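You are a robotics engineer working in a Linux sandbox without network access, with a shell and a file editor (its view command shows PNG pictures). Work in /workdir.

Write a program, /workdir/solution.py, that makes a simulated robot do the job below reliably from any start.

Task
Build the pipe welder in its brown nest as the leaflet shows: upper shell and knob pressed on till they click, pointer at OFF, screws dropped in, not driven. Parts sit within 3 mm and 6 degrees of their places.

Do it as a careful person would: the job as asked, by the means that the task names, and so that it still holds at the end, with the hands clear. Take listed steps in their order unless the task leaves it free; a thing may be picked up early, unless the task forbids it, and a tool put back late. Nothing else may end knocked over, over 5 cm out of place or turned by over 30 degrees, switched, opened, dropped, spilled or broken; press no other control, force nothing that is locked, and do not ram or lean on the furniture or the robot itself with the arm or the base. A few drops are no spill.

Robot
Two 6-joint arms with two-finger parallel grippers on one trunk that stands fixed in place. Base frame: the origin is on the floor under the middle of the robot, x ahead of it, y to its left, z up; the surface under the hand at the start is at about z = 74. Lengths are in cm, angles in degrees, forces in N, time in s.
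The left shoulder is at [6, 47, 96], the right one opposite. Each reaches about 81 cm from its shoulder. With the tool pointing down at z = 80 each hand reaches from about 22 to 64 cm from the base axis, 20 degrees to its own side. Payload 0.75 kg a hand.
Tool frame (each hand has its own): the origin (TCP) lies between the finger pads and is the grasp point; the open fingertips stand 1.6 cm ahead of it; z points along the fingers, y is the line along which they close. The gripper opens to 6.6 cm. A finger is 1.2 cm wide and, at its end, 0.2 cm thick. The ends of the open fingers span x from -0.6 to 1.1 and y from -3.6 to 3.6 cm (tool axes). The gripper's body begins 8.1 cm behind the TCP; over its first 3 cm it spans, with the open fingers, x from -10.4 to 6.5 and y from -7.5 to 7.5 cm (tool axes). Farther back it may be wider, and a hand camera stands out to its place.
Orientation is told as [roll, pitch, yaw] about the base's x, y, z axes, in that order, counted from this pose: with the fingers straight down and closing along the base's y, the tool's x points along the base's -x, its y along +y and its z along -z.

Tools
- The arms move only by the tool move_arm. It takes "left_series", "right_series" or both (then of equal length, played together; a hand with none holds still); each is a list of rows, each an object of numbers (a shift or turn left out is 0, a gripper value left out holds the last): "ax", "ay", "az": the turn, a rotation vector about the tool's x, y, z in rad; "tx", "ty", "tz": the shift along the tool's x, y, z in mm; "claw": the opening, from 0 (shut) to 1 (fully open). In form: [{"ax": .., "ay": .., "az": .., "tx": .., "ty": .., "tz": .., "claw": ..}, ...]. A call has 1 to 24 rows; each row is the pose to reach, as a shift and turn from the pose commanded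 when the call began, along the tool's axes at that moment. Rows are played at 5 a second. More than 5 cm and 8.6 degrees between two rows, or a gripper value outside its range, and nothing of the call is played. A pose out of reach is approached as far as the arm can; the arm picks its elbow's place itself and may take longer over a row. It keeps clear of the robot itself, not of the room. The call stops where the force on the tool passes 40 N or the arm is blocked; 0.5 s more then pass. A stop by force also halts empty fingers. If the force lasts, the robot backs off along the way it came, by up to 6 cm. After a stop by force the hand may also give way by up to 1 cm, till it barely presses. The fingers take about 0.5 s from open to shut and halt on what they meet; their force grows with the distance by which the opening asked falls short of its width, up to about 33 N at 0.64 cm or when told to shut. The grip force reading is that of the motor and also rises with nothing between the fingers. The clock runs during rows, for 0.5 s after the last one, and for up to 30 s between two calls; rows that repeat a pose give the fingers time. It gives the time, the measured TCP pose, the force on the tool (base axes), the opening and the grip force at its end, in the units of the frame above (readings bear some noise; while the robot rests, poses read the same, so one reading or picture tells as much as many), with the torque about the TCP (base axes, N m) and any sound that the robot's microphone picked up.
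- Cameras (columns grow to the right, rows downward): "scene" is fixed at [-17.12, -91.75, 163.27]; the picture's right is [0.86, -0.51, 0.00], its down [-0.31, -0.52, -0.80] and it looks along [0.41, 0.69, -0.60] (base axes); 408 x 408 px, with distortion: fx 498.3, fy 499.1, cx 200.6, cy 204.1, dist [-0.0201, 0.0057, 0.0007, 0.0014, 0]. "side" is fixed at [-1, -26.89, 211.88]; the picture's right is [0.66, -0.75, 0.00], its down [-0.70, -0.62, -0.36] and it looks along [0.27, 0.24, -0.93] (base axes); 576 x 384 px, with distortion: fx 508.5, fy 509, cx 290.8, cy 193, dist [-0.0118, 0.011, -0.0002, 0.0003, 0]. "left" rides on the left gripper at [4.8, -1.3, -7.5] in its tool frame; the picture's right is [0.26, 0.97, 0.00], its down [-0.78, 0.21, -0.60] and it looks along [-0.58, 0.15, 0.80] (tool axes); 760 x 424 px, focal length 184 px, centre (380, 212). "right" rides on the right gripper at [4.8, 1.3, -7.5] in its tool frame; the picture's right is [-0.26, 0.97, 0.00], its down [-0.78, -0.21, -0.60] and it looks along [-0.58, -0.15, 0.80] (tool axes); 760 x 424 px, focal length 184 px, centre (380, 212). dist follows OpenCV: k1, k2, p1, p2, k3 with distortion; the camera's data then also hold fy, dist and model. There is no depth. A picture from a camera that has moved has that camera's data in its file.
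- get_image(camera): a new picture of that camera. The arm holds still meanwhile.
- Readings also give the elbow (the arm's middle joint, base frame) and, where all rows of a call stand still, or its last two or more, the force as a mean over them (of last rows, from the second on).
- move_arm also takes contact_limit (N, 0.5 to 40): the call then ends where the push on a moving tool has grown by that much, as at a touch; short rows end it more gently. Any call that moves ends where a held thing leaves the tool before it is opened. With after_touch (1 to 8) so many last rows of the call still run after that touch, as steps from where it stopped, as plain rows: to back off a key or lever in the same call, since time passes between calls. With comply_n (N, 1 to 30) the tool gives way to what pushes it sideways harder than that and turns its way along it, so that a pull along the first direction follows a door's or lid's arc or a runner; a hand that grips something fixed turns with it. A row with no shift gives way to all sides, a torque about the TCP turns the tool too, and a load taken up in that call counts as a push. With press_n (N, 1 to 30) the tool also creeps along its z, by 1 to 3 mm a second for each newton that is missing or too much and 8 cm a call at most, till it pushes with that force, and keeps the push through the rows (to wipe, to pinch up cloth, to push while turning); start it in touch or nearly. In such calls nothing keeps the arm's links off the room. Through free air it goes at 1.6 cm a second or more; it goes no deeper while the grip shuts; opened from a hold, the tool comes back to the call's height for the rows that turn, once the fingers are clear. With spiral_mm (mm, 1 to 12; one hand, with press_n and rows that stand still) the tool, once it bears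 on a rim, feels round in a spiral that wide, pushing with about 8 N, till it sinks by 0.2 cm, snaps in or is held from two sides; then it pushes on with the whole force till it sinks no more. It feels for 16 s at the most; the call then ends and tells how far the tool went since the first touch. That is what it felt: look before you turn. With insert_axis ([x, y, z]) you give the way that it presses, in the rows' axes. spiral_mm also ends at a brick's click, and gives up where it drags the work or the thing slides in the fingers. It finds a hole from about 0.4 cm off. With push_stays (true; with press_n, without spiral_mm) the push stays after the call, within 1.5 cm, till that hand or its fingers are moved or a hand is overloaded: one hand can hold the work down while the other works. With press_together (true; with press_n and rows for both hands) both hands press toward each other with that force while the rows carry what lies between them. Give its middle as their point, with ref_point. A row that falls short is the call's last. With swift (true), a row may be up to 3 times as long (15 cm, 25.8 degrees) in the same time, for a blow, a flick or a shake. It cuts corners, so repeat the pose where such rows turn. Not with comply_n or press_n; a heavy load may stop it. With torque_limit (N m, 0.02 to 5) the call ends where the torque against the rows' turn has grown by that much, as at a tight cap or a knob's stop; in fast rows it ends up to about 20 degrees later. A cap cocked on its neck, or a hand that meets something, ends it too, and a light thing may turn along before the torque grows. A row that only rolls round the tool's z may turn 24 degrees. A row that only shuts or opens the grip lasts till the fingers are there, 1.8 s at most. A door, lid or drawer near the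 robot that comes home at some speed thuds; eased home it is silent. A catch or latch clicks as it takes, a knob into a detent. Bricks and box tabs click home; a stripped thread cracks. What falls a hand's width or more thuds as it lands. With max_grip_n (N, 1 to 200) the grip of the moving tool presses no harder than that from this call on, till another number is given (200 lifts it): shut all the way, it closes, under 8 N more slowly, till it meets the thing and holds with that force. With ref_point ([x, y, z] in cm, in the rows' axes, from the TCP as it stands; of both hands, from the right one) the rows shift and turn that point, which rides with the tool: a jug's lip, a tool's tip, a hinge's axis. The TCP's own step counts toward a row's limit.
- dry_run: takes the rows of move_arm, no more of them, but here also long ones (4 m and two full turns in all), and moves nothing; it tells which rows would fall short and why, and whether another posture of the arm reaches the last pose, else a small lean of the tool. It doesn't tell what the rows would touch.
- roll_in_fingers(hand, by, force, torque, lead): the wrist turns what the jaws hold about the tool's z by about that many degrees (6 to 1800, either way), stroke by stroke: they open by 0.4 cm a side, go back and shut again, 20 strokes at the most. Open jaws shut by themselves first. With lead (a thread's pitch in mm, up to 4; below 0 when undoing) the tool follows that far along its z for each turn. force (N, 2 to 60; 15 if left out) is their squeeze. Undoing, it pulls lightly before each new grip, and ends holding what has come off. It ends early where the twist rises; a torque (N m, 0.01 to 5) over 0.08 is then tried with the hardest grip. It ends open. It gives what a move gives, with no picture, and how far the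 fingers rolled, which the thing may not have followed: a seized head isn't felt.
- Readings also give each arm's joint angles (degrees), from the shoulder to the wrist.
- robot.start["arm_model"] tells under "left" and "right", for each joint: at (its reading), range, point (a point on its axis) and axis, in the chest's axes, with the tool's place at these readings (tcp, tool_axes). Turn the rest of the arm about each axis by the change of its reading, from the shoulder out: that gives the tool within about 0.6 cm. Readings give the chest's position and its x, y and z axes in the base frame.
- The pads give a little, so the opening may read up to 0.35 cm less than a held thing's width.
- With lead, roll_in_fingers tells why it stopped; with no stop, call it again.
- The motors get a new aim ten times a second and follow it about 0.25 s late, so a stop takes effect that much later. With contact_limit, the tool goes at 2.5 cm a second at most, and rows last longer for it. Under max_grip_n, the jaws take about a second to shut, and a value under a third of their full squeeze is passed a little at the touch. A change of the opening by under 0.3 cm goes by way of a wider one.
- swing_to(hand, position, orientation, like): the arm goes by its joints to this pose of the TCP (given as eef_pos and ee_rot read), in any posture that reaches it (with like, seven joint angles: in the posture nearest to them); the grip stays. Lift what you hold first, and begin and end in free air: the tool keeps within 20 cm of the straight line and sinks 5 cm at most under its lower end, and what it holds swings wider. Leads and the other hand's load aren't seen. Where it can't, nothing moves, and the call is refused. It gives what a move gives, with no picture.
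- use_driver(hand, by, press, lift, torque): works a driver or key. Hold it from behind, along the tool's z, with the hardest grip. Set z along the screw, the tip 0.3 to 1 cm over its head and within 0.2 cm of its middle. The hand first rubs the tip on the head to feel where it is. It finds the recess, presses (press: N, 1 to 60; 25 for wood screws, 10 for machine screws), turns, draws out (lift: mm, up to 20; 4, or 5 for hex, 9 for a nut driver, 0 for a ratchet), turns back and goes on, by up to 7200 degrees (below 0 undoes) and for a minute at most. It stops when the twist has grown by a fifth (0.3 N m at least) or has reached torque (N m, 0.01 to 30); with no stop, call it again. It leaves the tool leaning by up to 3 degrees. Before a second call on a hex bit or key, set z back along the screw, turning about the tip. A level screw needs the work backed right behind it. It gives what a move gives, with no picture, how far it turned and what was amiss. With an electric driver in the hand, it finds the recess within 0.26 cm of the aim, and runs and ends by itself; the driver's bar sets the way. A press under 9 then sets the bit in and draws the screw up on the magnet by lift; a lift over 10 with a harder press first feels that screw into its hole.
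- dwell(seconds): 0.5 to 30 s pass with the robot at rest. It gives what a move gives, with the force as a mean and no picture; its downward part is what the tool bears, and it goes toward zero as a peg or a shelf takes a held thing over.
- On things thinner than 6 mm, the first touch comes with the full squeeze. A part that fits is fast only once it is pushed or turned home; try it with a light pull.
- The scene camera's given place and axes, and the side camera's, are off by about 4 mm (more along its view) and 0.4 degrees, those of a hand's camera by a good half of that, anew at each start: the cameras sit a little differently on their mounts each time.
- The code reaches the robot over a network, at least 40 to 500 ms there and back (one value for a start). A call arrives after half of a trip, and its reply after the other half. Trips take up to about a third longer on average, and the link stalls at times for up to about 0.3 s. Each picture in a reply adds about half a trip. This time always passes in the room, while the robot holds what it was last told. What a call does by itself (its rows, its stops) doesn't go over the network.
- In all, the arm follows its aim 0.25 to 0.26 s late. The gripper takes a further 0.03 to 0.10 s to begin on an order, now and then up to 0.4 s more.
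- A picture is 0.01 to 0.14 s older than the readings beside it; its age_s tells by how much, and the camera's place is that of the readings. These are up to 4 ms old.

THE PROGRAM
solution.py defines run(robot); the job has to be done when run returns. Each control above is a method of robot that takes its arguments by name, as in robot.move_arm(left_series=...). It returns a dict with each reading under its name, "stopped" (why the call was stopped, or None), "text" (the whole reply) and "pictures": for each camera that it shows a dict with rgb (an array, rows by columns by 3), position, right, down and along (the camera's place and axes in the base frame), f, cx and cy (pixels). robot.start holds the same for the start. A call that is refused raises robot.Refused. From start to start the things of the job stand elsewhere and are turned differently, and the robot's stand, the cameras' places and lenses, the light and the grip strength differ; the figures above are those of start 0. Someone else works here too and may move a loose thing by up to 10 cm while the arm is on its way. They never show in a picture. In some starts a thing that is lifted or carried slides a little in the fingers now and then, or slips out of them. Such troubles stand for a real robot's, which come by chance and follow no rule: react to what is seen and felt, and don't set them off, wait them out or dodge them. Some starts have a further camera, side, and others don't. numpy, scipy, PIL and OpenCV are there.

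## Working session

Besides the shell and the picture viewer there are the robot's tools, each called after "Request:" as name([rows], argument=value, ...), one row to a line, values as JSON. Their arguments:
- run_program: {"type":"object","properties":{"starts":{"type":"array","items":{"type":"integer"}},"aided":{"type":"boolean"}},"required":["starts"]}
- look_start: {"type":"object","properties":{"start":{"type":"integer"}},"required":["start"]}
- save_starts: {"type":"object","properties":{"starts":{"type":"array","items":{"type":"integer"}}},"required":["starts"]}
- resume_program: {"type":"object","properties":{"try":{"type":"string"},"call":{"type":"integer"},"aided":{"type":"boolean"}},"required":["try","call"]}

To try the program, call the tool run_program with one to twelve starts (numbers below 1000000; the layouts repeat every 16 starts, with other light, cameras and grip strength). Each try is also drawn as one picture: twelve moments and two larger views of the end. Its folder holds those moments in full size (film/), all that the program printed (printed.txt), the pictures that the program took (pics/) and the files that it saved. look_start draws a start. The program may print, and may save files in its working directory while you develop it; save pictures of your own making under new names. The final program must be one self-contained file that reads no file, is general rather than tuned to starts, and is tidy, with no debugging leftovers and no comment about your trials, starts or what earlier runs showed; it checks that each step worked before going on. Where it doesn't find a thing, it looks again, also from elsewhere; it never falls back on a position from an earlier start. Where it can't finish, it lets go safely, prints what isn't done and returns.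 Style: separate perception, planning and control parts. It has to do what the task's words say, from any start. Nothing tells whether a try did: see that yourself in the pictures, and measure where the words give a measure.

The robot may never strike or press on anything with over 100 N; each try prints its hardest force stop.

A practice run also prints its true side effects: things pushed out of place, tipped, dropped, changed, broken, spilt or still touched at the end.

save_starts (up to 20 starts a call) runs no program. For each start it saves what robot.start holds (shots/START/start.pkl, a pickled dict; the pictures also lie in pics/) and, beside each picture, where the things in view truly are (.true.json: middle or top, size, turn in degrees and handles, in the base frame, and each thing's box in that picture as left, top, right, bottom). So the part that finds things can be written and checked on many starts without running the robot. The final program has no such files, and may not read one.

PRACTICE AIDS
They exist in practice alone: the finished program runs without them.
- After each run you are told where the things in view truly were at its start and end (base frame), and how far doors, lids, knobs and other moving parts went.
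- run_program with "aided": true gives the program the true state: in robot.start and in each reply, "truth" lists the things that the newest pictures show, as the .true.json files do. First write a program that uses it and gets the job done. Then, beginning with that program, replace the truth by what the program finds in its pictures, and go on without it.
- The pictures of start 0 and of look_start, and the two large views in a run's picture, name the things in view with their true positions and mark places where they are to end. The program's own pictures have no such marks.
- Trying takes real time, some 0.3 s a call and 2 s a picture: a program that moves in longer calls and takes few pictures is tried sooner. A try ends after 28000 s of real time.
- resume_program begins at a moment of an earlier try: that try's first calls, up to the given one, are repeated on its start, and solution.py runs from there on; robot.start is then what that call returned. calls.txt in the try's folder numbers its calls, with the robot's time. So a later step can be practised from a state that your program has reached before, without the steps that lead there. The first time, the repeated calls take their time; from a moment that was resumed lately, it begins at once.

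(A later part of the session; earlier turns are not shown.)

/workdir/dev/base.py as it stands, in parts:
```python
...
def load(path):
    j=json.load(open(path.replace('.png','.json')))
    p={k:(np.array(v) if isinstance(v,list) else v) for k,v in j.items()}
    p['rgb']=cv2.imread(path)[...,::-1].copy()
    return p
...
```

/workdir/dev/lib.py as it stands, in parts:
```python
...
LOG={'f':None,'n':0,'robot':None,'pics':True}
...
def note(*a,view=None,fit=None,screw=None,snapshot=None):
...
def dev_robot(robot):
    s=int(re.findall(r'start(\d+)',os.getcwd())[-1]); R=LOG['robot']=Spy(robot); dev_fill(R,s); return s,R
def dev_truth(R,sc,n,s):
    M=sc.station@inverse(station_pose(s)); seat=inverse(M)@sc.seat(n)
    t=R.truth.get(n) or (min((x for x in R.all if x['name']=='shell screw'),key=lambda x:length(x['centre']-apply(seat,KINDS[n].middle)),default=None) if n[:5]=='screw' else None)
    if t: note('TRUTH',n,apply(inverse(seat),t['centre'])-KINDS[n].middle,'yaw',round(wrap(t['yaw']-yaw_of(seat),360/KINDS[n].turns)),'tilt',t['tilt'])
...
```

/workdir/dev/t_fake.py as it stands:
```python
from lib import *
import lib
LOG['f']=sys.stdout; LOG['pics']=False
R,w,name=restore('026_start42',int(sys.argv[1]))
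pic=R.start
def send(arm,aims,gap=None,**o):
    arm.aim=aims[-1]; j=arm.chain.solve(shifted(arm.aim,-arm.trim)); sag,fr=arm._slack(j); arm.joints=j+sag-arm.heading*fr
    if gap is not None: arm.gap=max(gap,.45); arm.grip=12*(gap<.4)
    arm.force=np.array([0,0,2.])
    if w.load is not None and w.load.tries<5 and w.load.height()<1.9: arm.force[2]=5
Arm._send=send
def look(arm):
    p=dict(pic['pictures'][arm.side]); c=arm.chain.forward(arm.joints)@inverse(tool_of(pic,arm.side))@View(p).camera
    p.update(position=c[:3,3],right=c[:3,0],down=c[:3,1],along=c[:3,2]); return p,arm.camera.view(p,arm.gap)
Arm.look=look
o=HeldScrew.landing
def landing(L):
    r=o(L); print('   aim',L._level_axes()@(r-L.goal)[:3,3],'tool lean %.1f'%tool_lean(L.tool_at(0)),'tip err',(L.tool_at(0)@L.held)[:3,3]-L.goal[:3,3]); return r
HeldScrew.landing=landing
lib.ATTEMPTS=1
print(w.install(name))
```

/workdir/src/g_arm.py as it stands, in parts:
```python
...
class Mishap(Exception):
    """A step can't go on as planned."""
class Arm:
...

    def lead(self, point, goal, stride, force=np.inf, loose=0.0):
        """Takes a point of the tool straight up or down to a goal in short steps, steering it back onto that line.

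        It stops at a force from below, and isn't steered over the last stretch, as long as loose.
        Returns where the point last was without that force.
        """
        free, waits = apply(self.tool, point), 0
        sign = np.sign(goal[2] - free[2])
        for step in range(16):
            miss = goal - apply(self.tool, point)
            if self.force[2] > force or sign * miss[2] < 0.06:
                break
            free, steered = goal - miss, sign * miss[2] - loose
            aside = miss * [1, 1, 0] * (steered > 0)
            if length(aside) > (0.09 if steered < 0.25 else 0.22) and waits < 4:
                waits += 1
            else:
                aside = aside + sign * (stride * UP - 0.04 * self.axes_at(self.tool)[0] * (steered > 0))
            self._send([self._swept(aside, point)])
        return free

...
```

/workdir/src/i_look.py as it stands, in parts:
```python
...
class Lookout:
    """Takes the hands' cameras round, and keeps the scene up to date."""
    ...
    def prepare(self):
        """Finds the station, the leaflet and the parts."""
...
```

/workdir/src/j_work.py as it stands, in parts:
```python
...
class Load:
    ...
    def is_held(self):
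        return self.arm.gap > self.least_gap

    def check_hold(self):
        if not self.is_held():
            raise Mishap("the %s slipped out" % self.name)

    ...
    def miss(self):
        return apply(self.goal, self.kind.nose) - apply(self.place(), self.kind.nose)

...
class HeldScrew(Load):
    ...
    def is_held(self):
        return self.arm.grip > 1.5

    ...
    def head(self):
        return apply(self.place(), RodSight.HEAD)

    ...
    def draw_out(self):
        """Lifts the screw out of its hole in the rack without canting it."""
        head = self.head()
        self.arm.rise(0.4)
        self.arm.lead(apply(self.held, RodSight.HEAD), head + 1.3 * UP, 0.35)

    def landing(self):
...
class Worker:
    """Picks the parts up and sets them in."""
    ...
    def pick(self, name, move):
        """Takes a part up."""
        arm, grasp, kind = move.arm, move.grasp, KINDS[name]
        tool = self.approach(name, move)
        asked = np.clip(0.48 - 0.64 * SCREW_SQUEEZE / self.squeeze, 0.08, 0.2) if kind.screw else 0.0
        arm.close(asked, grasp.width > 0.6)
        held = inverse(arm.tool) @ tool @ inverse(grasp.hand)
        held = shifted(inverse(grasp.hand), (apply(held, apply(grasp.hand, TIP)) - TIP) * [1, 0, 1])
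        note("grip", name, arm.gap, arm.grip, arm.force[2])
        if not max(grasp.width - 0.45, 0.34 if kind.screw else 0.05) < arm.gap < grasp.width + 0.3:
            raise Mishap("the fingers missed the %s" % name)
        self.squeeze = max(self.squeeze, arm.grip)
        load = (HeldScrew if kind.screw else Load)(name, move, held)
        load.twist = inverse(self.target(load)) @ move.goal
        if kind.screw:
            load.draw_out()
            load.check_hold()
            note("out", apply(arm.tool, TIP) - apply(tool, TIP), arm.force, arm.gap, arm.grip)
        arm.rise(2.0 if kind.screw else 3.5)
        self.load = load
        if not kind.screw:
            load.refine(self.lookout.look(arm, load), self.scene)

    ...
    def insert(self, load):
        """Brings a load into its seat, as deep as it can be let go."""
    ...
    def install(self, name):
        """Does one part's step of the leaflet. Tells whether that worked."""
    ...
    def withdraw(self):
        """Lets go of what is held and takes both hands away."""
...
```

```bash
cd /workdir; cat > dev/ed.py <<'E'
def edit(p,*pairs):
    s=open(p).read()
    for a,b in pairs:
        assert s.count(a)==1,(p,a[:60],s.count(a))
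        s=s.replace(a,b)
    open(p,'w').write(s)
def between(p,a,b):
    s=open(p).read(); i=s.index(a); return s[i:s.index(b,i)]
E
python - <<'E'
import sys; sys.path.insert(0,'dev')
from ed import *
edit('src/g_arm.py',('if self.force[2] > force or sign * miss[2] < 0.06:','if -sign * self.force[2] > force or sign * miss[2] < 0.06:'),
 ('It stops at a force from below, and','It stops where a force resists it, and'),('stride, force=np.inf, loose=0.0','stride, force, loose=0.0'))
edit('src/j_work.py',('''head + 1.3 * UP, 0.35)
''','''head + 1.3 * UP, 0.35, 11.0)
        if self.head()[2] < head[2] + 1.0 or not self.is_held():
            raise Mishap("the %s doesn't come out" % self.name)
'''),('''            load.check_hold()
            note("out"''','''            note("out"'''))
E
cat > dev/sol_scr.py <<'E'
import sys; sys.path.insert(0,'/workdir/dev')
import lib, traceback
from lib import *
lib.ATTEMPTS=5
class Late(BaseException): pass
def run(robot):
    s,R=dev_robot(robot); k=Lookout(R); k.prepare(); w=Worker(k); bad=[]
    inner=lib.note
    def timed(*a,**kw):
        inner(*a,**kw)
        if a[0] in('ATTEMPT','TRY') and LOG['clock']>950: raise Late()
    lib.note=timed
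    for n in KINDS:
        if not (n.endswith('shell') or n[:5] in('screw','dial ','point')): continue
        try: ok=w.install(n)
        except Late: bad.append('late '+n); break
        except Exception:
            note('CRASH',traceback.format_exc()); ok=False; w.upset=True
        dev_truth(R,k.scene,n,s); note('STEP',n,ok,'cpu',time.process_time())
        if not ok:
            bad.append(n); w.withdraw()
            if n.endswith('shell') or len(bad)>2: break
    print('bad',bad)
E
cd dev; sed -i "s/L._level_axes()@(r-L.goal)/(r-L.goal)/" t_fake.py; python t_fake.py 562 2>&1 | cut -c1-170 | head -50
```

```text
0 c562 ATTEMPT screw 1 0 
0 c562 PLAN screw 1 left 0.55 24 0 True 13.37 
0 c562 look left 0.05 841 [0.0 0.0 0.0|0.0 0.0 0.0] 
0 c562 measure screw 1 0.18 39 [0.0 0.0 0.0|0.0 0.0 0.0] 
0 c562 near screw 1 1.60 [-0.02 0.02 0.06] 2.00 
0 c562 grip screw 1 0.45 12 2.00 
0 c562 out [-0.00 -0.00 1.35] [0.00 0.00 2.00] 0.45 12 
0 c562 look left 0.07 488 [0.0 0.0 0.0|0.0 0.0 0.0] 
0 c562 rod 0.45 [0.00 -0.06] 0.10 0.03 
0 c562 look left 0.07 572 [0.0 0.0 0.0|0.0 0.0 0.0] 
0 c562 measure upper shell 0.03 228 [0.4 0.2 0.2|0.0 0.0 -0.1] 
   aim [ 0. -0.  0.] tool lean 24.0 tip err [0. 0. 0.]
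0 c562 TRY screw 1 no [0.27 -0.29] (0.3 0.3 -1.7 F5) 
0 c562 stood (-0.0 -0.2 -1.1 F5) 1.13 
0 c562 look left 0.06 488 [0.0 0.0 0.0|0.0 0.0 0.0] 
0 c562 rod 0.45 [0.00 -0.04] 0.09 1.26 
0 c562 look left 0.06 572 [0.0 0.0 0.0|0.0 0.0 0.0] 
0 c562 measure upper shell 0.03 230 [0.3 0.1 0.2|0.0 0.0 -0.1] 
   aim [ 0.021 -0.021  0.   ] tool lean 24.0 tip err [ 0. -0.  0.]
0 c562 TRY screw 1 no [0.48 -0.51] (0.5 0.5 -1.7 F5) 
0 c562 stood (0.3 0.2 -1.3 F5) 1.94 
0 c562 look left 0.07 489 [0.0 0.0 0.0|0.0 0.0 0.0] 
0 c562 rod 0.45 [0.00 -0.04] 0.09 2.06 
0 c562 look left 0.06 570 [0.0 0.0 0.0|0.0 0.0 0.0] 
0 c562 measure upper shell 0.03 231 [0.4 0.1 0.2|0.0 -0.0 -0.1] 
   aim [ 0.042 -0.042  0.   ] tool lean 24.0 tip err [0. 0. 0.]
0 c562 TRY screw 1 no [0.70 -0.72] (0.7 0.7 -1.7 F5) 
0 c562 stood (0.6 0.5 -1.4 F5) 2.54 
0 c562 look left 0.07 499 [0.0 0.0 0.0|0.0 0.0 0.0] 
0 c562 rod 0.45 [0.00 -0.05] 0.10 2.67 
0 c562 look left 0.07 574 [0.0 0.0 0.0|0.0 0.0 0.0] 
0 c562 measure upper shell 0.03 231 [0.4 0.1 0.2|0.0 0.0 -0.0] 
   aim [-0.085  0.127  0.   ] tool lean 24.0 tip err [ 0. -0.  0.]
0 c562 TRY screw 1 no [-0.58 0.98] (-1.0 -0.6 -1.7 F5) 
0 c562 stood (-1.1 -0.7 -1.5 F5) 3.02 
0 c562 look left 0.08 500 [0.0 0.0 0.0|0.0 0.0 0.0] 
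0 c562 rod 0.45 [0.00 -0.06] 0.10 3.16 
0 c562 look left 0.07 573 [0.0 0.0 0.0|0.0 0.0 0.0] 
0 c562 measure upper shell 0.03 239 [0.4 0.1 0.2|0.0 0.0 -0.0] 
   aim [ 0.127 -0.127  0.   ] tool lean 24.0 tip err [0. 0. 0.]
0 c562 TRY screw 1 no [1.54 -1.57] (1.6 1.6 -1.7 F5) 
0 c562 stood (1.5 1.4 -1.5 F5) 3.44 
0 c562 look left 0.07 495 [0.0 0.0 0.0|0.0 0.0 0.0] 
0 c562 rod 0.45 [0.00 -0.05] 0.10 3.57 
0 c562 look left 0.06 572 [0.0 0.0 0.0|0.0 0.0 0.0] 
0 c562 measure upper shell 0.03 254 [0.4 0.1 0.2|0.0 0.0 -0.0] 
   aim [ 0.106 -0.064  0.   ] tool lean 24.0 tip err [0. 0. 0.]
0 c562 TRY screw 1 IN [1.34 -0.92] (0.9 1.3 -5.1 F2) 
0 c562 look left 0.07 574 [0.0 0.0 0.0|0.0 0.0 0.0] 
0 c562 hole [-0.03 -0.07] 0.03 0.45 (0.9 1.3 -5.1 F2) 
```

```bash
cd /workdir && ls src bak && wc -l src/* && cat dev/sol_scr.py && cat dev/sol_full.py
```

```text
bak:
src_024
src_025
src_026
src_029
src_0350

src:
a_geometry.py
b_shapes.py
c_vision.py
d_scene.py
da_station.py
db_evidence.py
dc_screw.py
e_kinematics.py
f_eye.py
g_arm.py
h_plan.py
i_look.py
j_work.py
k_run.py
   227 src/a_geometry.py
   271 src/b_shapes.py
   269 src/c_vision.py
   130 src/d_scene.py
    47 src/da_station.py
   293 src/db_evidence.py
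    94 src/dc_screw.py
   132 src/e_kinematics.py
    66 src/f_eye.py
   227 src/g_arm.py
   282 src/h_plan.py
   202 src/i_look.py
   608 src/j_work.py
    14 src/k_run.py
  2862 total
import sys; sys.path.insert(0,'/workdir/dev')
import lib, traceback
from lib import *
lib.ATTEMPTS=5
class Late(BaseException): pass
def run(robot):
    s,R=dev_robot(robot); k=Lookout(R); k.prepare(); w=Worker(k); bad=[]
    inner=lib.note
    def timed(*a,**kw):
        inner(*a,**kw)
        if a[0] in('ATTEMPT','TRY') and LOG['clock']>950: raise Late()
    lib.note=timed
    for n in KINDS:
        if not (n.endswith('shell') or n[:5] in('screw','dial ','point')): continue
        try: ok=w.install(n)
        except Late: bad.append('late '+n); break
        except Exception:
            note('CRASH',traceback.format_exc()); ok=False; w.upset=True
        dev_truth(R,k.scene,n,s); note('STEP',n,ok,'cpu',time.process_time())
        if not ok:
            bad.append(n); w.withdraw()
            if n.endswith('shell') or len(bad)>2: break
    print('bad',bad)
import sys; sys.path.insert(0,'/workdir/dev')
import lib, traceback
from lib import *
lib.ATTEMPTS=7
class Late(BaseException): pass
def run(robot):
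    s,R=dev_robot(robot); k=Lookout(R); k.prepare(); w=Worker(k); bad=[]
    inner=lib.note
    def timed(*a,**kw):
        inner(*a,**kw)
        if a[0]=='ATTEMPT' and LOG['clock']>2100: raise Late()
    lib.note=timed
    for n in KINDS:
        try: ok=w.install(n)
        except Late: bad.append('late '+n); break
        except Exception:
            note('CRASH',traceback.format_exc()); ok=False; w.upset=True
        dev_truth(R,k.scene,n,s); note('STEP',n,ok,'cpu',time.process_time())
        if not ok:
            bad.append(n); w.withdraw()
            if n.endswith('shell') or len(bad)>2: break
    w.withdraw(); print('bad',bad)
```

```bash
cd /workdir && cat src/j_work.py src/k_run.py
```

```text
# ======================================================================================
# The job: handling the parts
# ======================================================================================

SCREW_SQUEEZE = 12.0
SCREW_GAP = 1.6
TOUCH = 4.5
HARDEST_PRESS = 13.0
ATTEMPTS = 10


class Load:
    """A part in a hand. held is its pose in the tool's frame, goal the pose that it is to take.

    pinch: the part's point between the fingertips. twist: the turn about its axis with which it is set down.
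    """

    def __init__(self, name, move, held):
        self.name, self.kind, self.move, self.arm = name, KINDS[name], move, move.arm
        self.held, self.pinch, self.support = held, apply(inverse(held), TIP), 0.0
        self.goal, self.twist, self.views, self.tries, self.mishaps = move.goal, pose(), [], 0, 0
        self.least_gap = max(self.arm.gap - 0.4, self.arm.gap / 2)

    def refine(self, view, scene):
        """Finds the part's pose in the tool's frame anew, as it may have slid or turned."""
        self.check_hold()
        if self.kind.stem and self.tries:
            self._refine_by_ends(view)
        elif not self.kind.stem:
            self._refine_by_edges(view, scene.backdrop([self.name], apply(view.tool, TIP)))

    def _refine_by_ends(self, view):
        self.views = self.views[-1:] + [view]
        if len(self.views) == 2:
            sight = StemSight(self.views, view.tool @ self.held, self.kind)
            note("rod", self.arm.gap, sight.head, sight.end, sight.end_noise, screw=sight)
            self.held = inverse(view.tool) @ sight.pose(0.06, 0.2, view.tool[:3, 1])

    def _refine_by_edges(self, view, others):
        """One picture hardly tells depth, so a pose leaves the last one only by turning, or by sliding one way."""
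        def fit_from(pitch=0, x=0, z=0, doubts=(0.05, 3.0, 0.05)):
            start, expected = (view.tool @ shifted(pitched(held, pitch), (x, 0, z)) for held in (self.held, pinched))
            prior = belief([doubts[0], 0.03, doubts[2]], [1.2, doubts[1], 1.2], view.tool)
            return Fit([view], self.kind.shape, start, carried(prior, start[:3, 3] - apply(view.tool, TIP)), others,
                       (6, 4, 3, 2), 3.0 if self.kind.big else 2.0, expected)

        hidden, view.hidden = view.hidden, view.bare
        pinched = shifted(self.held, TIP - apply(self.held, self.pinch))
        fit = first = fit_from() if self.support else fit_from(doubts=(0.07, 2.0, 0.15))
        if fit.support < max(0.92 * self.support, 0.3):
            fits = [fit_from(pitch=pitch, doubts=(doubt, 5, doubt)) for size, doubt in ((7, 0.07), (16, 0.15), (28, 0.2))
                    for pitch in (-size, size)]
            fits += [fit_from(x=x, doubts=(0.2, 2, 0.04)) for x in (-0.4, 0.4)]
            fits += [fit_from(z=z, doubts=(0.04, 2, 0.2)) for z in (-0.3, 0.3, 0.7)]
            other = max(fits, key=lambda found: found.support)
            fit = other if other.support > fit.support * (1.06 if self.kind.big else 1.17) + 0.02 else fit
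        view.hidden = hidden
        note("held", self.name, "%.2f" % fit.support, fit.count, difference(self.held, inverse(view.tool) @ fit.place), "" if fit is first else "other %.2f" % first.support, fit=fit)
        self.held = inverse(view.tool) @ fit.place
        if fit is not first or not self.support:
            self.pinch = apply(inverse(self.held), TIP)
        self.support = max(fit.support, 0.95 * self.support)

    def is_held(self):
        return self.arm.gap > self.least_gap

    def check_hold(self):
        if not self.is_held():
            raise Mishap("the %s slipped out" % self.name)

    def hanging(self):
        """How far the part reaches below the fingertips."""
        return apply(self.arm.tool, TIP)[2] - apply(self.place(), self.kind.skin)[:, 2].min()

    def place(self):
        return self.arm.tool @ self.held

    def miss(self):
        return apply(self.goal, self.kind.nose) - apply(self.place(), self.kind.nose)

    def height(self):
        return -self.miss()[2]

    def bearing(self):
        """The force with which the part bears on something, friction in the joints included."""
        return self.arm.force[2] + self.kind.weight

    def entered(self):
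        return self.height() < self.kind.sure + 0.07

    def touched_at(self, height):
        """Corrects the part's depth before the camera by the height at which it met its seat's rim."""
        excess = height - self.kind.entry - 0.06 * bool(self.kind.slant)
        sight = (apply(self.held, self.kind.nose) - self.arm.camera.mount[:3, 3]) * [1, 0, 1]
        if abs(excess) < 0.35 and not self.kind.big:
            self.held = shifted(self.held, -0.6 * excess * sight / (self.arm.tool[2, :3] @ sight))
            self.pinch = apply(inverse(self.held), TIP)

    def sides(self):
        """The level directions along and across the fingers' closing; the second one flips from try to try."""
        across = unit(self.tool_at(0)[:3, 1] * [1, 1, 0])
        return across, np.cross(UP, across) * (-1) ** self.tries

    def hand(self):
        """The tool's pose in the frame of the goal."""
        return inverse(self.held)

    def tool_at(self, height):
        """The tool's pose that holds the part at a height over its goal."""
        return shifted(self.goal, height * UP) @ self.hand()

    def landing(self):
        """The pose in which the part comes down. A part without a chamfer comes with one edge first."""
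        along = self.sides()[1]
        tipping = np.r_[0.1 * along + 0.05 * UP, np.radians(self.kind.slant) * np.cross(along, UP)]
        return nudged(self.goal, tipping) if self.kind.slant else self.goal

    def lower(self, height, force, stride=0.4):
        """Goes down to a height over the goal, or till the part bears on something with a force."""
        for step in range(12):
            way = self.height() - height
            if way < 0.04 or self.bearing() > force:
                break
            self.arm.sink(min(way + 0.05, stride), 0.14)


class HeldScrew(Load):
    """A screw, held by its head. The head stays put between the fingers, but the shank may swing.

    misses: where its tip has met the shell, counted from the hole.
    """

    OFFSETS = np.array(list(itertools.product(np.arange(-0.24, 0.25, 0.03), np.arange(-0.45, 0.46, 0.03))))

    def __init__(self, name, move, held):
        super().__init__(name, move, held)
        self.misses, self.touches = [], 0

    def is_held(self):
        return self.arm.grip > 1.5

    def refine(self, view, scene):
        self.check_hold()
        sight = ScrewSight([view], view.tool @ self.held)
        self.held = inverse(view.tool) @ sight.pose(0.005, 0.3, view.tool[:3, 1])
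        note("rod", self.arm.gap, sight.end, sight.clarity, lean_of(self.place()), screw=sight)

    def hand(self):
        """The hand stays turned as planned, even if the screw hangs askew."""
        planned = self.move.grasp.hand
        return shifted(planned, -apply(planned @ self.held, self.kind.nose))

    def head(self):
        return apply(self.place(), RodSight.HEAD)

    def ray(self, tool):
        """The way in which the camera sees the tip with the tool in a pose, scaled to fall by one."""
        ray = tool[:3, :3] @ (self.held[:3, 3] - self.arm.camera.mount[:3, 3])
        return ray / -ray[2]

    def draw_out(self):
        """Lifts the screw out of its hole in the rack without canting it."""
        head = self.head()
        self.arm.rise(0.4)
        self.arm.lead(apply(self.held, RodSight.HEAD), head + 1.3 * UP, 0.35, 11.0)
        if self.head()[2] < head[2] + 1.0 or not self.is_held():
            raise Mishap("the %s doesn't come out" % self.name)

    def landing(self):
        """Aims where the tip most likely finds the hole, after the misses so far."""
        def chance(tips, holes):
            return 0.8 * np.exp(-np.sum((tips - holes) ** 2, -1) / (2 * 0.11 ** 2))

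        axes = np.array([self.sides()[0], np.cross(UP, self.sides()[0])])
        odds = (1 + np.sum((self.OFFSETS / [0.09, 0.16]) ** 2, 1)) ** -2
        for miss in self.misses:
            odds = odds * (1 - chance(axes @ miss, self.OFFSETS))
        return shifted(self.goal, self.OFFSETS[(chance(self.OFFSETS[:, None], self.OFFSETS) @ odds).argmax()] @ axes)

    def entered(self):
        return self.height() < self.kind.entry - 0.4

    def come_down(self):
        """Lowers the tip into the hole, or onto the shell beside it. Returns where it arrived."""
        landing, tip = shifted(self.landing(), self.kind.entry * UP), self.held[:3, 3]
        self.arm.home_in(shifted(landing, 0.5 * UP) @ self.hand(), tip, 0.15, 0.2, 3)
        touch = self.arm.lead(tip, landing[:3, 3] - 0.55 * UP, 0.17, TOUCH, 0.62)
        return np.r_[touch[:2], self.place()[2, 3]]

    def missed(self, touch):
        """Notes a miss, and corrects how deep the screw sits by the height at which it met the shell."""
        self.misses.append(touch - self.goal[:3, 3])
        excess = self.height() - self.kind.entry + 0.07
        if abs(excess) > 0.35:
            return touch
        self.touches += 1
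        depth = max(excess, -0.2) / (self.touches + 0.7)
        shift = depth * self.ray(self.arm.tool)
        self.held, self.misses = self.held @ pose(-depth * UP), [miss + shift for miss in self.misses]
        return touch + shift

    def stand_over(self, tip, slack):
        """Brings the head over a point at which the tip is caught, if it is farther from there than some slack."""
        offset = (tip - self.head()) * [1, 1, 0]
        if length(offset) > slack:
            offset = offset * min(1.0, 0.8 / length(offset))
            self.arm.sweep(offset / 2, offset + 0.04 * unit(offset), offset)
        self.held = inverse(self.arm.tool) @ pointing(self.head(), tip)

    def is_in_hole(self, view, hole):
        """Whether a view shows the shank ending at a hole, and not going down past the shell."""
        head = apply(view.tool @ self.held, RodSight.HEAD)
        sight = ScrewSight([view], pointing(head, hole), RodSight.HEAD[2] - length(head - hole))
        note("hole", sight.end, sight.clarity, self.arm.gap, state(self), screw=sight)
        return sight.clarity > 0.3 and abs(sight.end[0]) < 0.25 and -0.32 < sight.end[1] < 0.2


class Worker:
    """Picks the parts up and sets them in."""

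    def __init__(self, lookout):
        self.lookout, self.scene, self.arms = lookout, lookout.scene, lookout.arms
        self.load, self.upset, self.squeeze = None, False, 15.0
        self.failed, self.tamped = [], False

    def approach(self, name, move):
        """Brings the open fingers round a part. Returns the pose that the tool should have."""
        arm, grasp, scene, kind, lookout = move.arm, move.grasp, self.scene, KINDS[name], self.lookout
        lookout.use(arm)
        scene.places[name] = move.start
        tool, judge = grasp.twisted(move.start, move.twist) @ grasp.hand, Judge(scene.relief([name]))
        gap = SCREW_GAP if kind.screw else judge.opening(tool, grasp.gap(move.twist))
        rise = apply(move.start, kind.skin)[:, 2].max() - apply(tool, finger_points(gap))[:, 2].min()
        arm.travel(shifted(tool, (rise + 0.8) * UP), max(gap, 2.5), CRUISE)
        view = lookout.look(arm)
        doubt = 0.06 if scene.at_home(name) else 0.09 if view.placed else 0.2
        tipping = 0.7 if lean_of(move.start) < 3 else 3.0
        fit = lookout.measure(name, [view], move.start, [doubt, doubt, 0.04 * tipping], [tipping, tipping, 2.5])
        if not scene.at_home(name) and fit.support < 0.35 and lookout.shows(name, view, fit.place) < 0.1:
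            raise Mishap("the %s isn't where it was" % name)
        scene.places[name] = fit.place
        tool = arm.tool @ inverse(view.tool) @ grasp.twisted(fit.place, move.twist) @ grasp.hand
        if kind.screw:
            arm.home_in(shifted(tool, 0.45 * UP), across=0.15, along=0.2, tries=3, gap=gap)
            arm.lead(TIP, apply(tool, TIP) + 0.04 * UP, 0.17, TOUCH + 1)
            arm.relax()
            miss = apply(tool, TIP) - apply(arm.tool, TIP)
        else:
            miss = arm.home_in(tool, across=0.12, gap=gap, clear=np.clip(rise - 0.5, 0, 1))
        note("near", name, gap, miss, arm.force[2])
        if length(miss[:2]) > 0.35 or miss[2] < -0.4:
            raise Mishap("the fingers don't get round the %s" % name)
        for step in range(3 if np.ptp(apply(fit.place, kind.skin)[:, 2]) < 0.7 else 0):
            if arm.force[2] < TOUCH:
                arm.sink(0.12)
        return tool

    def pick(self, name, move):
        """Takes a part up."""
        arm, grasp, kind = move.arm, move.grasp, KINDS[name]
        tool = self.approach(name, move)
        asked = np.clip(0.48 - 0.64 * SCREW_SQUEEZE / self.squeeze, 0.08, 0.2) if kind.screw else 0.0
        arm.close(asked, grasp.width > 0.6)
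        held = inverse(arm.tool) @ tool @ inverse(grasp.hand)
        held = shifted(inverse(grasp.hand), (apply(held, apply(grasp.hand, TIP)) - TIP) * [1, 0, 1])
        note("grip", name, arm.gap, arm.grip, arm.force[2])
        if not max(grasp.width - 0.45, 0.34 if kind.screw else 0.05) < arm.gap < grasp.width + 0.3:
            raise Mishap("the fingers missed the %s" % name)
        self.squeeze = max(self.squeeze, arm.grip)
        load = (HeldScrew if kind.screw else Load)(name, move, held)
        load.twist = inverse(self.target(load)) @ move.goal
        if kind.screw:
            load.draw_out()
            note("out", apply(arm.tool, TIP) - apply(tool, TIP), arm.force, arm.gap, arm.grip)
        arm.rise(2.0 if kind.screw else 3.5)
        self.load = load
        if not kind.screw:
            load.refine(self.lookout.look(arm, load), self.scene)

    def target(self, load):
        """The load's goal in the scene. Its own goal also allows for the arm's error."""
        return (self.scene.seat(load.name) if load.move.to_seat else load.move.goal) @ load.twist

    def is_reachable(self, load):
        """Whether the hand can bring a load to its goal, the way that it now sits in the fingers."""
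        arm, tool = load.arm, load.tool_at(0)
        if not arm.chain.reaches(arm.chain.forward(arm.calibration.joints(tool)), 0.3):
            return False
        if angle_between(load.held, inverse(load.move.grasp.hand)) < 4:
            return True
        judge = Judge(self.scene.relief([load.name]))
        return judge.relief.room(apply(tool, BODY_POINTS), 0.2) > 0 and judge.fingers_room(tool, arm.gap, 0.0) > -0.5

    def carry(self, load, height):
        """Brings a load over its goal, or over one that looks alike if it has turned in the fingers."""
        arm = load.arm
        for attempt in range(3):
            if not self.is_reachable(load):
                _, goal = Judge(self.scene.relief([load.name])).best(
                    arm, load.hand(), [load.goal @ twist for twist in load.kind.alike()], arm.gap, height, 0.35, 0.4)
                if goal is None:
                    break
                load.twist, load.goal = load.twist @ inverse(load.goal) @ goal, goal
            arm.travel(load.tool_at(height), None, CRUISE + load.hanging())
            self.sight(load)
            if self.is_reachable(load):
                return
        raise Mishap("the %s has turned in the fingers" % load.name)

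    def sight(self, load):
        """Measures the load and its goal in one picture."""
        view = self.lookout.look(load.arm, load)
        if load.move.to_seat and self.scene.seated:
            self.lookout.find_shell(view)
        if not load.kind.screw:
            load.refine(view, self.scene)
        load.goal = load.arm.tool @ inverse(view.tool) @ self.target(load)

    def set_down(self, load):
        """Stands a load on the bench."""
        load.arm.glide(load.tool_at(0.5), step=0.6)
        load.lower(-0.15, 5.0)
        self.scene.places[load.name] = self.target(load) @ inverse(load.goal) @ shifted(load.place(), -load.height() * UP)
        self.let_go(load)

    def let_go(self, load):
        """Opens the fingers as far as there is room, and lifts them clear."""
        arm, width, judge = load.arm, load.move.grasp.width, Judge(self.scene.relief([load.name]))
        tool = self.target(load) @ inverse(load.goal) @ arm.tool
        top = apply(load.place(), load.kind.skin)[:, 2].max()
        arm.relax()
        self.load, gap = None, judge.widest(tool, width)
        arm.set_gap(gap)
        note("open", gap, arm.gap, arm.grip, arm.force[2])
        if arm.gap > gap + 0.05 and arm.grip > 1.5:
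            gap = min(arm.gap + 0.4, FULL_GAP)
            arm.set_gap(gap)
        wider = judge.widest(shifted(tool, 0.5 * UP), width)
        if wider > gap + 0.3:
            arm.rise(0.6)
            arm.set_gap(wider)
        arm.rise(max(top - apply(arm.tool, finger_points(arm.gap))[:, 2].min() + 1.0, 1.0))

    def land(self, load):
        """Lowers a load onto its seat's rim, or past it."""
        kind = load.kind
        hover = kind.entry + (0.3 if kind.big else 0.25)
        load.arm.home_in(shifted(load.landing(), hover * UP) @ load.hand(), apply(load.held, kind.nose), 0.08, 0.15, 3)
        load.lower(kind.sure, TOUCH, 0.19)

    def feel_round(self, load):
        """Slides a load that lightly bears on a rim to and fro, and follows it down where it gives."""
        arm, (across, along) = load.arm, load.sides()
        if load.bearing() > 6:
            arm.push(UP * min(0.035 * (load.bearing() - 4), 0.3))
        if not load.kind.slant:
            toward = unit(load.miss() * [1, 1, 0])
            arm.sweep(*[toward * reach for reach in (0.2, 0.35, 0.35, 0, 0)])
            load.lower(load.kind.sure, TOUCH - 1, 0.15)
        if not load.entered():
            miss = load.miss() * [1, 1, 0]
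            middle, end = miss @ across, miss @ along - 0.24
            arm.sweep(*[across * (middle + side) + along * reach for side, reach in zip(
                [0.3, 0.3, -0.3, -0.3] * 3, np.linspace(end + 0.42, end, 12))], miss - 0.1 * along, miss - 0.1 * UP)
            load.lower(load.kind.sure, TOUCH, 0.15)

    def try_entry(self, load):
        """Lands a load on its seat and feels for the way in. Tells whether it went in."""
        self.land(load)
        trace = [state(load)]
        rim = load.height()
        for attempt in range(2):
            before = load.height()
            if not load.entered():
                self.feel_round(load)
                trace += [state(load)]
            if load.height() > before - 0.1:
                break
        note("TRY", load.name, "IN" if load.entered() else "no", *trace)
        if load.entered():
            return True
        load.touched_at(rim)
        return False

    def push_home(self, load):
        """Takes a load that has entered down to where it can be let go. Tells whether it got there."""
        arm, kind, heard = load.arm, load.kind, len(load.arm.sounds)
        if not kind.stem:
            load.refine(self.lookout.look(arm, load), self.scene)
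        note("in", state(load), lean_of(load.place()))
        if load.height() > kind.entry - 0.12 or lean_of(load.place()) > kind.slant + 4:
            return False
        load.lower(kind.drop, 7.0)
        for wiggle in range(3):
            if load.height() > kind.drop + 0.15 and len(arm.sounds) == heard:
                miss = load.miss() * [1, 1, 0]
                arm.sweep(*[miss + [x, y, 0] for x, y in circle(0, 0, 0.2, 6)], miss)
                load.lower(kind.drop, 7.0)
                note("wiggle", state(load))
        if load.name == "pointer knob" and load.height() < 0.35 and len(arm.sounds) == heard:
            load.lower(-0.3, 9.0)
        note("down", state(load))
        if kind.crown and load.tries and not kind.big:
            return load.height() < kind.entry - 0.27 and length(load.miss()[:2]) < 0.2
        return load.height() < kind.drop + 0.25 and length(load.miss()[:2]) < 0.33

    def insert(self, load):
        """Brings a load into its seat, as deep as it can be let go."""
        arm, kind = load.arm, load.kind
        self.carry(load, kind.entry + 1.2)
        while not (self.try_entry(load) and self.push_home(load)):
            load.tries += 1
            if load.tries % (6 if kind.stands else 16) == 0:
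                raise Mishap("the %s doesn't go in" % load.name)
            arm.rise(max(kind.entry + 0.7 - load.height(), 0.3))
            if kind.stem:
                load.views = [self.lookout.look(arm, load)]
                arm.rise(1.0)
            self.sight(load)
            if not self.is_reachable(load):
                self.carry(load, kind.entry + 1.2)

    def aim_screw(self, load):
        """Measures a screw against the plain top of the shell, then brings it over its hole and measures that."""
        arm, plain = load.arm, apply(self.scene.shell(), PLAIN_TOP)
        tool = load.tool_at(CRUISE - load.goal[2, 3])
        shown = shifted(tool, plain - (CRUISE - plain[2]) * load.ray(tool) - apply(tool, load.held[:3, 3]))
        cruise = apply(tool, TIP)[2]
        arm.travel(shown if Judge(None).reach(arm, shown, 0) is not None else tool, None, cruise)
        load.refine(self.lookout.look(arm, load), self.scene)
        arm.travel(load.tool_at(load.kind.entry + 1.2), None, cruise)
        self.sight(load)

    def try_hole(self, load):
        """Lets a screw down at its hole, and checks by a look that it goes in. Tells whether it did."""
        kind, touch = load.kind, load.come_down()
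        note("TRY", load.name, "IN" if load.entered() else "no", 10 * (touch - load.goal[:3, 3])[:2], state(load))
        if not load.entered():
            load.stand_over(load.missed(touch), 0.2)
            load.lower(kind.entry - 0.55, TOUCH, 0.2)
            note("stood", state(load), lean_of(load.place()))
        if not load.entered():
            return False
        if not load.is_in_hole(self.lookout.look(load.arm, load), apply(self.scene.seat(load.name), kind.entry * UP)):
            load.missed(touch)
            return False
        load.stand_over(load.goal[:3, 3], 0.15)
        load.lower(kind.drop, 7.0)
        note("down", state(load))
        return load.height() < kind.entry - 0.75

    def drop_in(self, load):
        """Brings a screw into its hole, as deep as it can be let go."""
        self.aim_screw(load)
        while not self.try_hole(load):
            load.tries += 1
            if load.tries % 16 == 0:
                raise Mishap("the %s doesn't go in" % load.name)
            load.arm.rise(max(load.kind.entry + 0.7 - load.height(), 0.3))
            self.aim_screw(load)

    def is_seated(self, name, arm):
        """Checks with a look whether a part that was let go sits in its seat."""
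        arm.set_gap(max(arm.gap, min(arm.gap + 1.5, 4.0)))
        found = self.lookout.standing(name, [self.lookout.look(arm)], self.scene.places[name])
        if found is None or not found.plausible:
            return False
        self.scene.places[name] = found.place
        return self.scene.in_seat(name)

    def catches(self):
        """How many catches hold, going by the sounds."""
        return self.lookout.sounds.count("snap") - self.lookout.sounds.count("pop")

    def press(self, point, force, way):
        """Presses on a point with shut fingertips, till something clicks, a force is reached or a way is made."""
        choice = Judge(self.scene.relief()).pressing(self.arms, point + 0.3 * UP)
        if choice is None:
            return
        arm, tool = choice
        self.lookout.use(arm)
        arm.travel(shifted(tool, 1.5 * UP), 0, CRUISE)
        view, before = self.lookout.look(arm), self.catches()
        tool = arm.tool @ inverse(view.tool) @ tool
        arm.home_in(shifted(tool, 0.2 * UP), across=0.15, along=0.2, tries=2)
        for step in range(12):
            arm.sink(0.2)
            note("press", apply(arm.tool, TIP) - point, arm.force, arm.sounds)
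            if arm.force[2] > force or self.catches() != before or tool[2, 3] - arm.tool[2, 3] > way + 0.3:
                break
        arm.rise(2.5)

    def tamp(self, name):
        """Presses lightly on a part that has stuck on the way into its seat."""
        crown = KINDS[name].crown
        point = apply(self.scene.places[name], crown)
        note("TAMP", name)
        self.press(point, 7.0, point[2] - apply(self.scene.seat(name), crown)[2] + 0.3)
        self.tamped = True

    def latch(self):
        """Presses the seated parts that have a catch until each has clicked. Tells whether they all hold."""
        names = [name for name in self.scene.seated if KINDS[name].buttons]
        for name in names[::-1]:
            for button in KINDS[name].buttons:
                if self.catches() < len(names):
                    self.press(apply(self.scene.seat(name), button), HARDEST_PRESS, 1.0)
        return self.catches() >= len(names)

    def recover(self, keep=True):
        """Gets the hand clear after a mishap. What it still holds is stood on the bench, unless it would fall over."""
        load, arm = self.load, self.lookout.active
        if load is None and 0.05 < arm.gap < 6:
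            arm.set_gap(arm.gap + 0.5)
        if load is not None:
            self.scene.places[load.name] = load.place()
            load.mishaps += 1
        arm.rise(max(1.0, CRUISE - 1 - apply(arm.tool, TIP)[2]))
        if load is not None and not load.is_held():
            self.load = None
        elif load is not None and (load.kind.stands or load.mishaps > 2 or not keep):
            load.move = Planner(self.scene, [arm], load.name).put_back(load.move, load.held)
            load.goal, load.twist = load.move.goal, pose()
            arm.travel(load.tool_at(2.0), None, CRUISE + 2)
            self.set_down(load)
        self.upset = False

    def take(self, name):
        """Plans a part's next move, and picks it up."""
        move = Planner(self.scene, self.arms, name, self.failed).next_move()
        if move is None:
            raise Mishap("no hand can take the %s as it lies" % name)
        note("PLAN", name, move.arm.side, move.grasp.width, move.grasp.lean, move.twist, move.to_seat, move.cost)
        self.failed.append(move.grasp)
        self.tamped = False
        self.pick(name, move)

    def deliver(self, load):
        """Ends a load's move. Tells whether it then sits in its seat."""
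        if not load.move.to_seat:
            self.carry(load, 1.5)
            self.set_down(load)
            self.failed.pop()
            return False
        (self.drop_in if load.kind.screw else self.insert)(load)
        self.scene.places[load.name] = self.target(load)
        self.let_go(load)
        return self.is_seated(load.name, load.arm)

    def advance(self, name, jammed):
        """Does what a part that is in sight needs next. Tells whether it then sits in its seat."""
        scene = self.scene
        if self.load is None:
            if scene.in_seat(name) and not jammed:
                return True
            if KINDS[name].crown and scene.over_seat(name) and not self.tamped:
                self.tamp(name)
                return False
            self.take(name)
        return self.deliver(self.load)

    def install(self, name):
        """Does one part's step of the leaflet. Tells whether that worked."""
        scene, jammed, self.failed = self.scene, False, []
        for attempt in range(ATTEMPTS):
            note("ATTEMPT", name, attempt, snapshot=(self, name))
            try:
                if self.upset:
                    self.recover()
                if name not in scene.seated:
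                    if self.load is None and not self.lookout.locate(name, attempt > 0):
                        return False
                    seated, jammed = self.advance(name, jammed), False
                    if not seated:
                        continue
                    scene.seat_part(name)
                if self.latch():
                    return True
                if KINDS[name].buttons:
                    scene.seated.remove(name)
                    jammed = True
            except Mishap as mishap:
                note("MISHAP", str(mishap))
                self.upset = True
        return False

    def withdraw(self):
        """Lets go of what is held and takes both hands away."""
        for attempt in range(4):
            try:
                if self.upset or self.load:
                    self.recover(keep=False)
                for arm in self.arms:
                    self.lookout.park(arm)
                return
            except Mishap:
                self.upset = True


def pointing(head, point):
    """The pose of a screw with its head at one point and its shank toward another."""
    axis = unit(head - point)
    return pose(head, spin(unit(np.cross(UP, axis)) * np.arccos(min(axis[2], 1.0)))) @ pose(-RodSight.HEAD)


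def pitched(held, degrees):
    """A held part's pose after it has turned about the line between the fingertips."""
    return pose(TIP) @ turn("y", degrees) @ pose(-TIP) @ held


def run(robot):
    lookout = Lookout(robot)
    try:
        lookout.prepare()
    except Mishap as mishap:
        print("Nothing is built:", mishap)
        return
    worker, steps = Worker(lookout), list(KINDS)
    while steps and worker.install(steps[0]):
        steps.pop(0)
    worker.withdraw()
    print("Not done: " + ", ".join(steps) if steps else "The pipe welder is built.")
```

```bash
cd /workdir && cp -r src bak/src_031 && sed "s#^import lib, traceback#import os; os.environ['SRC']='/workdir/bak/src_031'\nimport lib, traceback#" dev/sol_scr.py > solution.py && head -4 solution.py
```

```text
import sys; sys.path.insert(0,'/workdir/dev')
import os; os.environ['SRC']='/workdir/bak/src_031'
import lib, traceback
from lib import *
```

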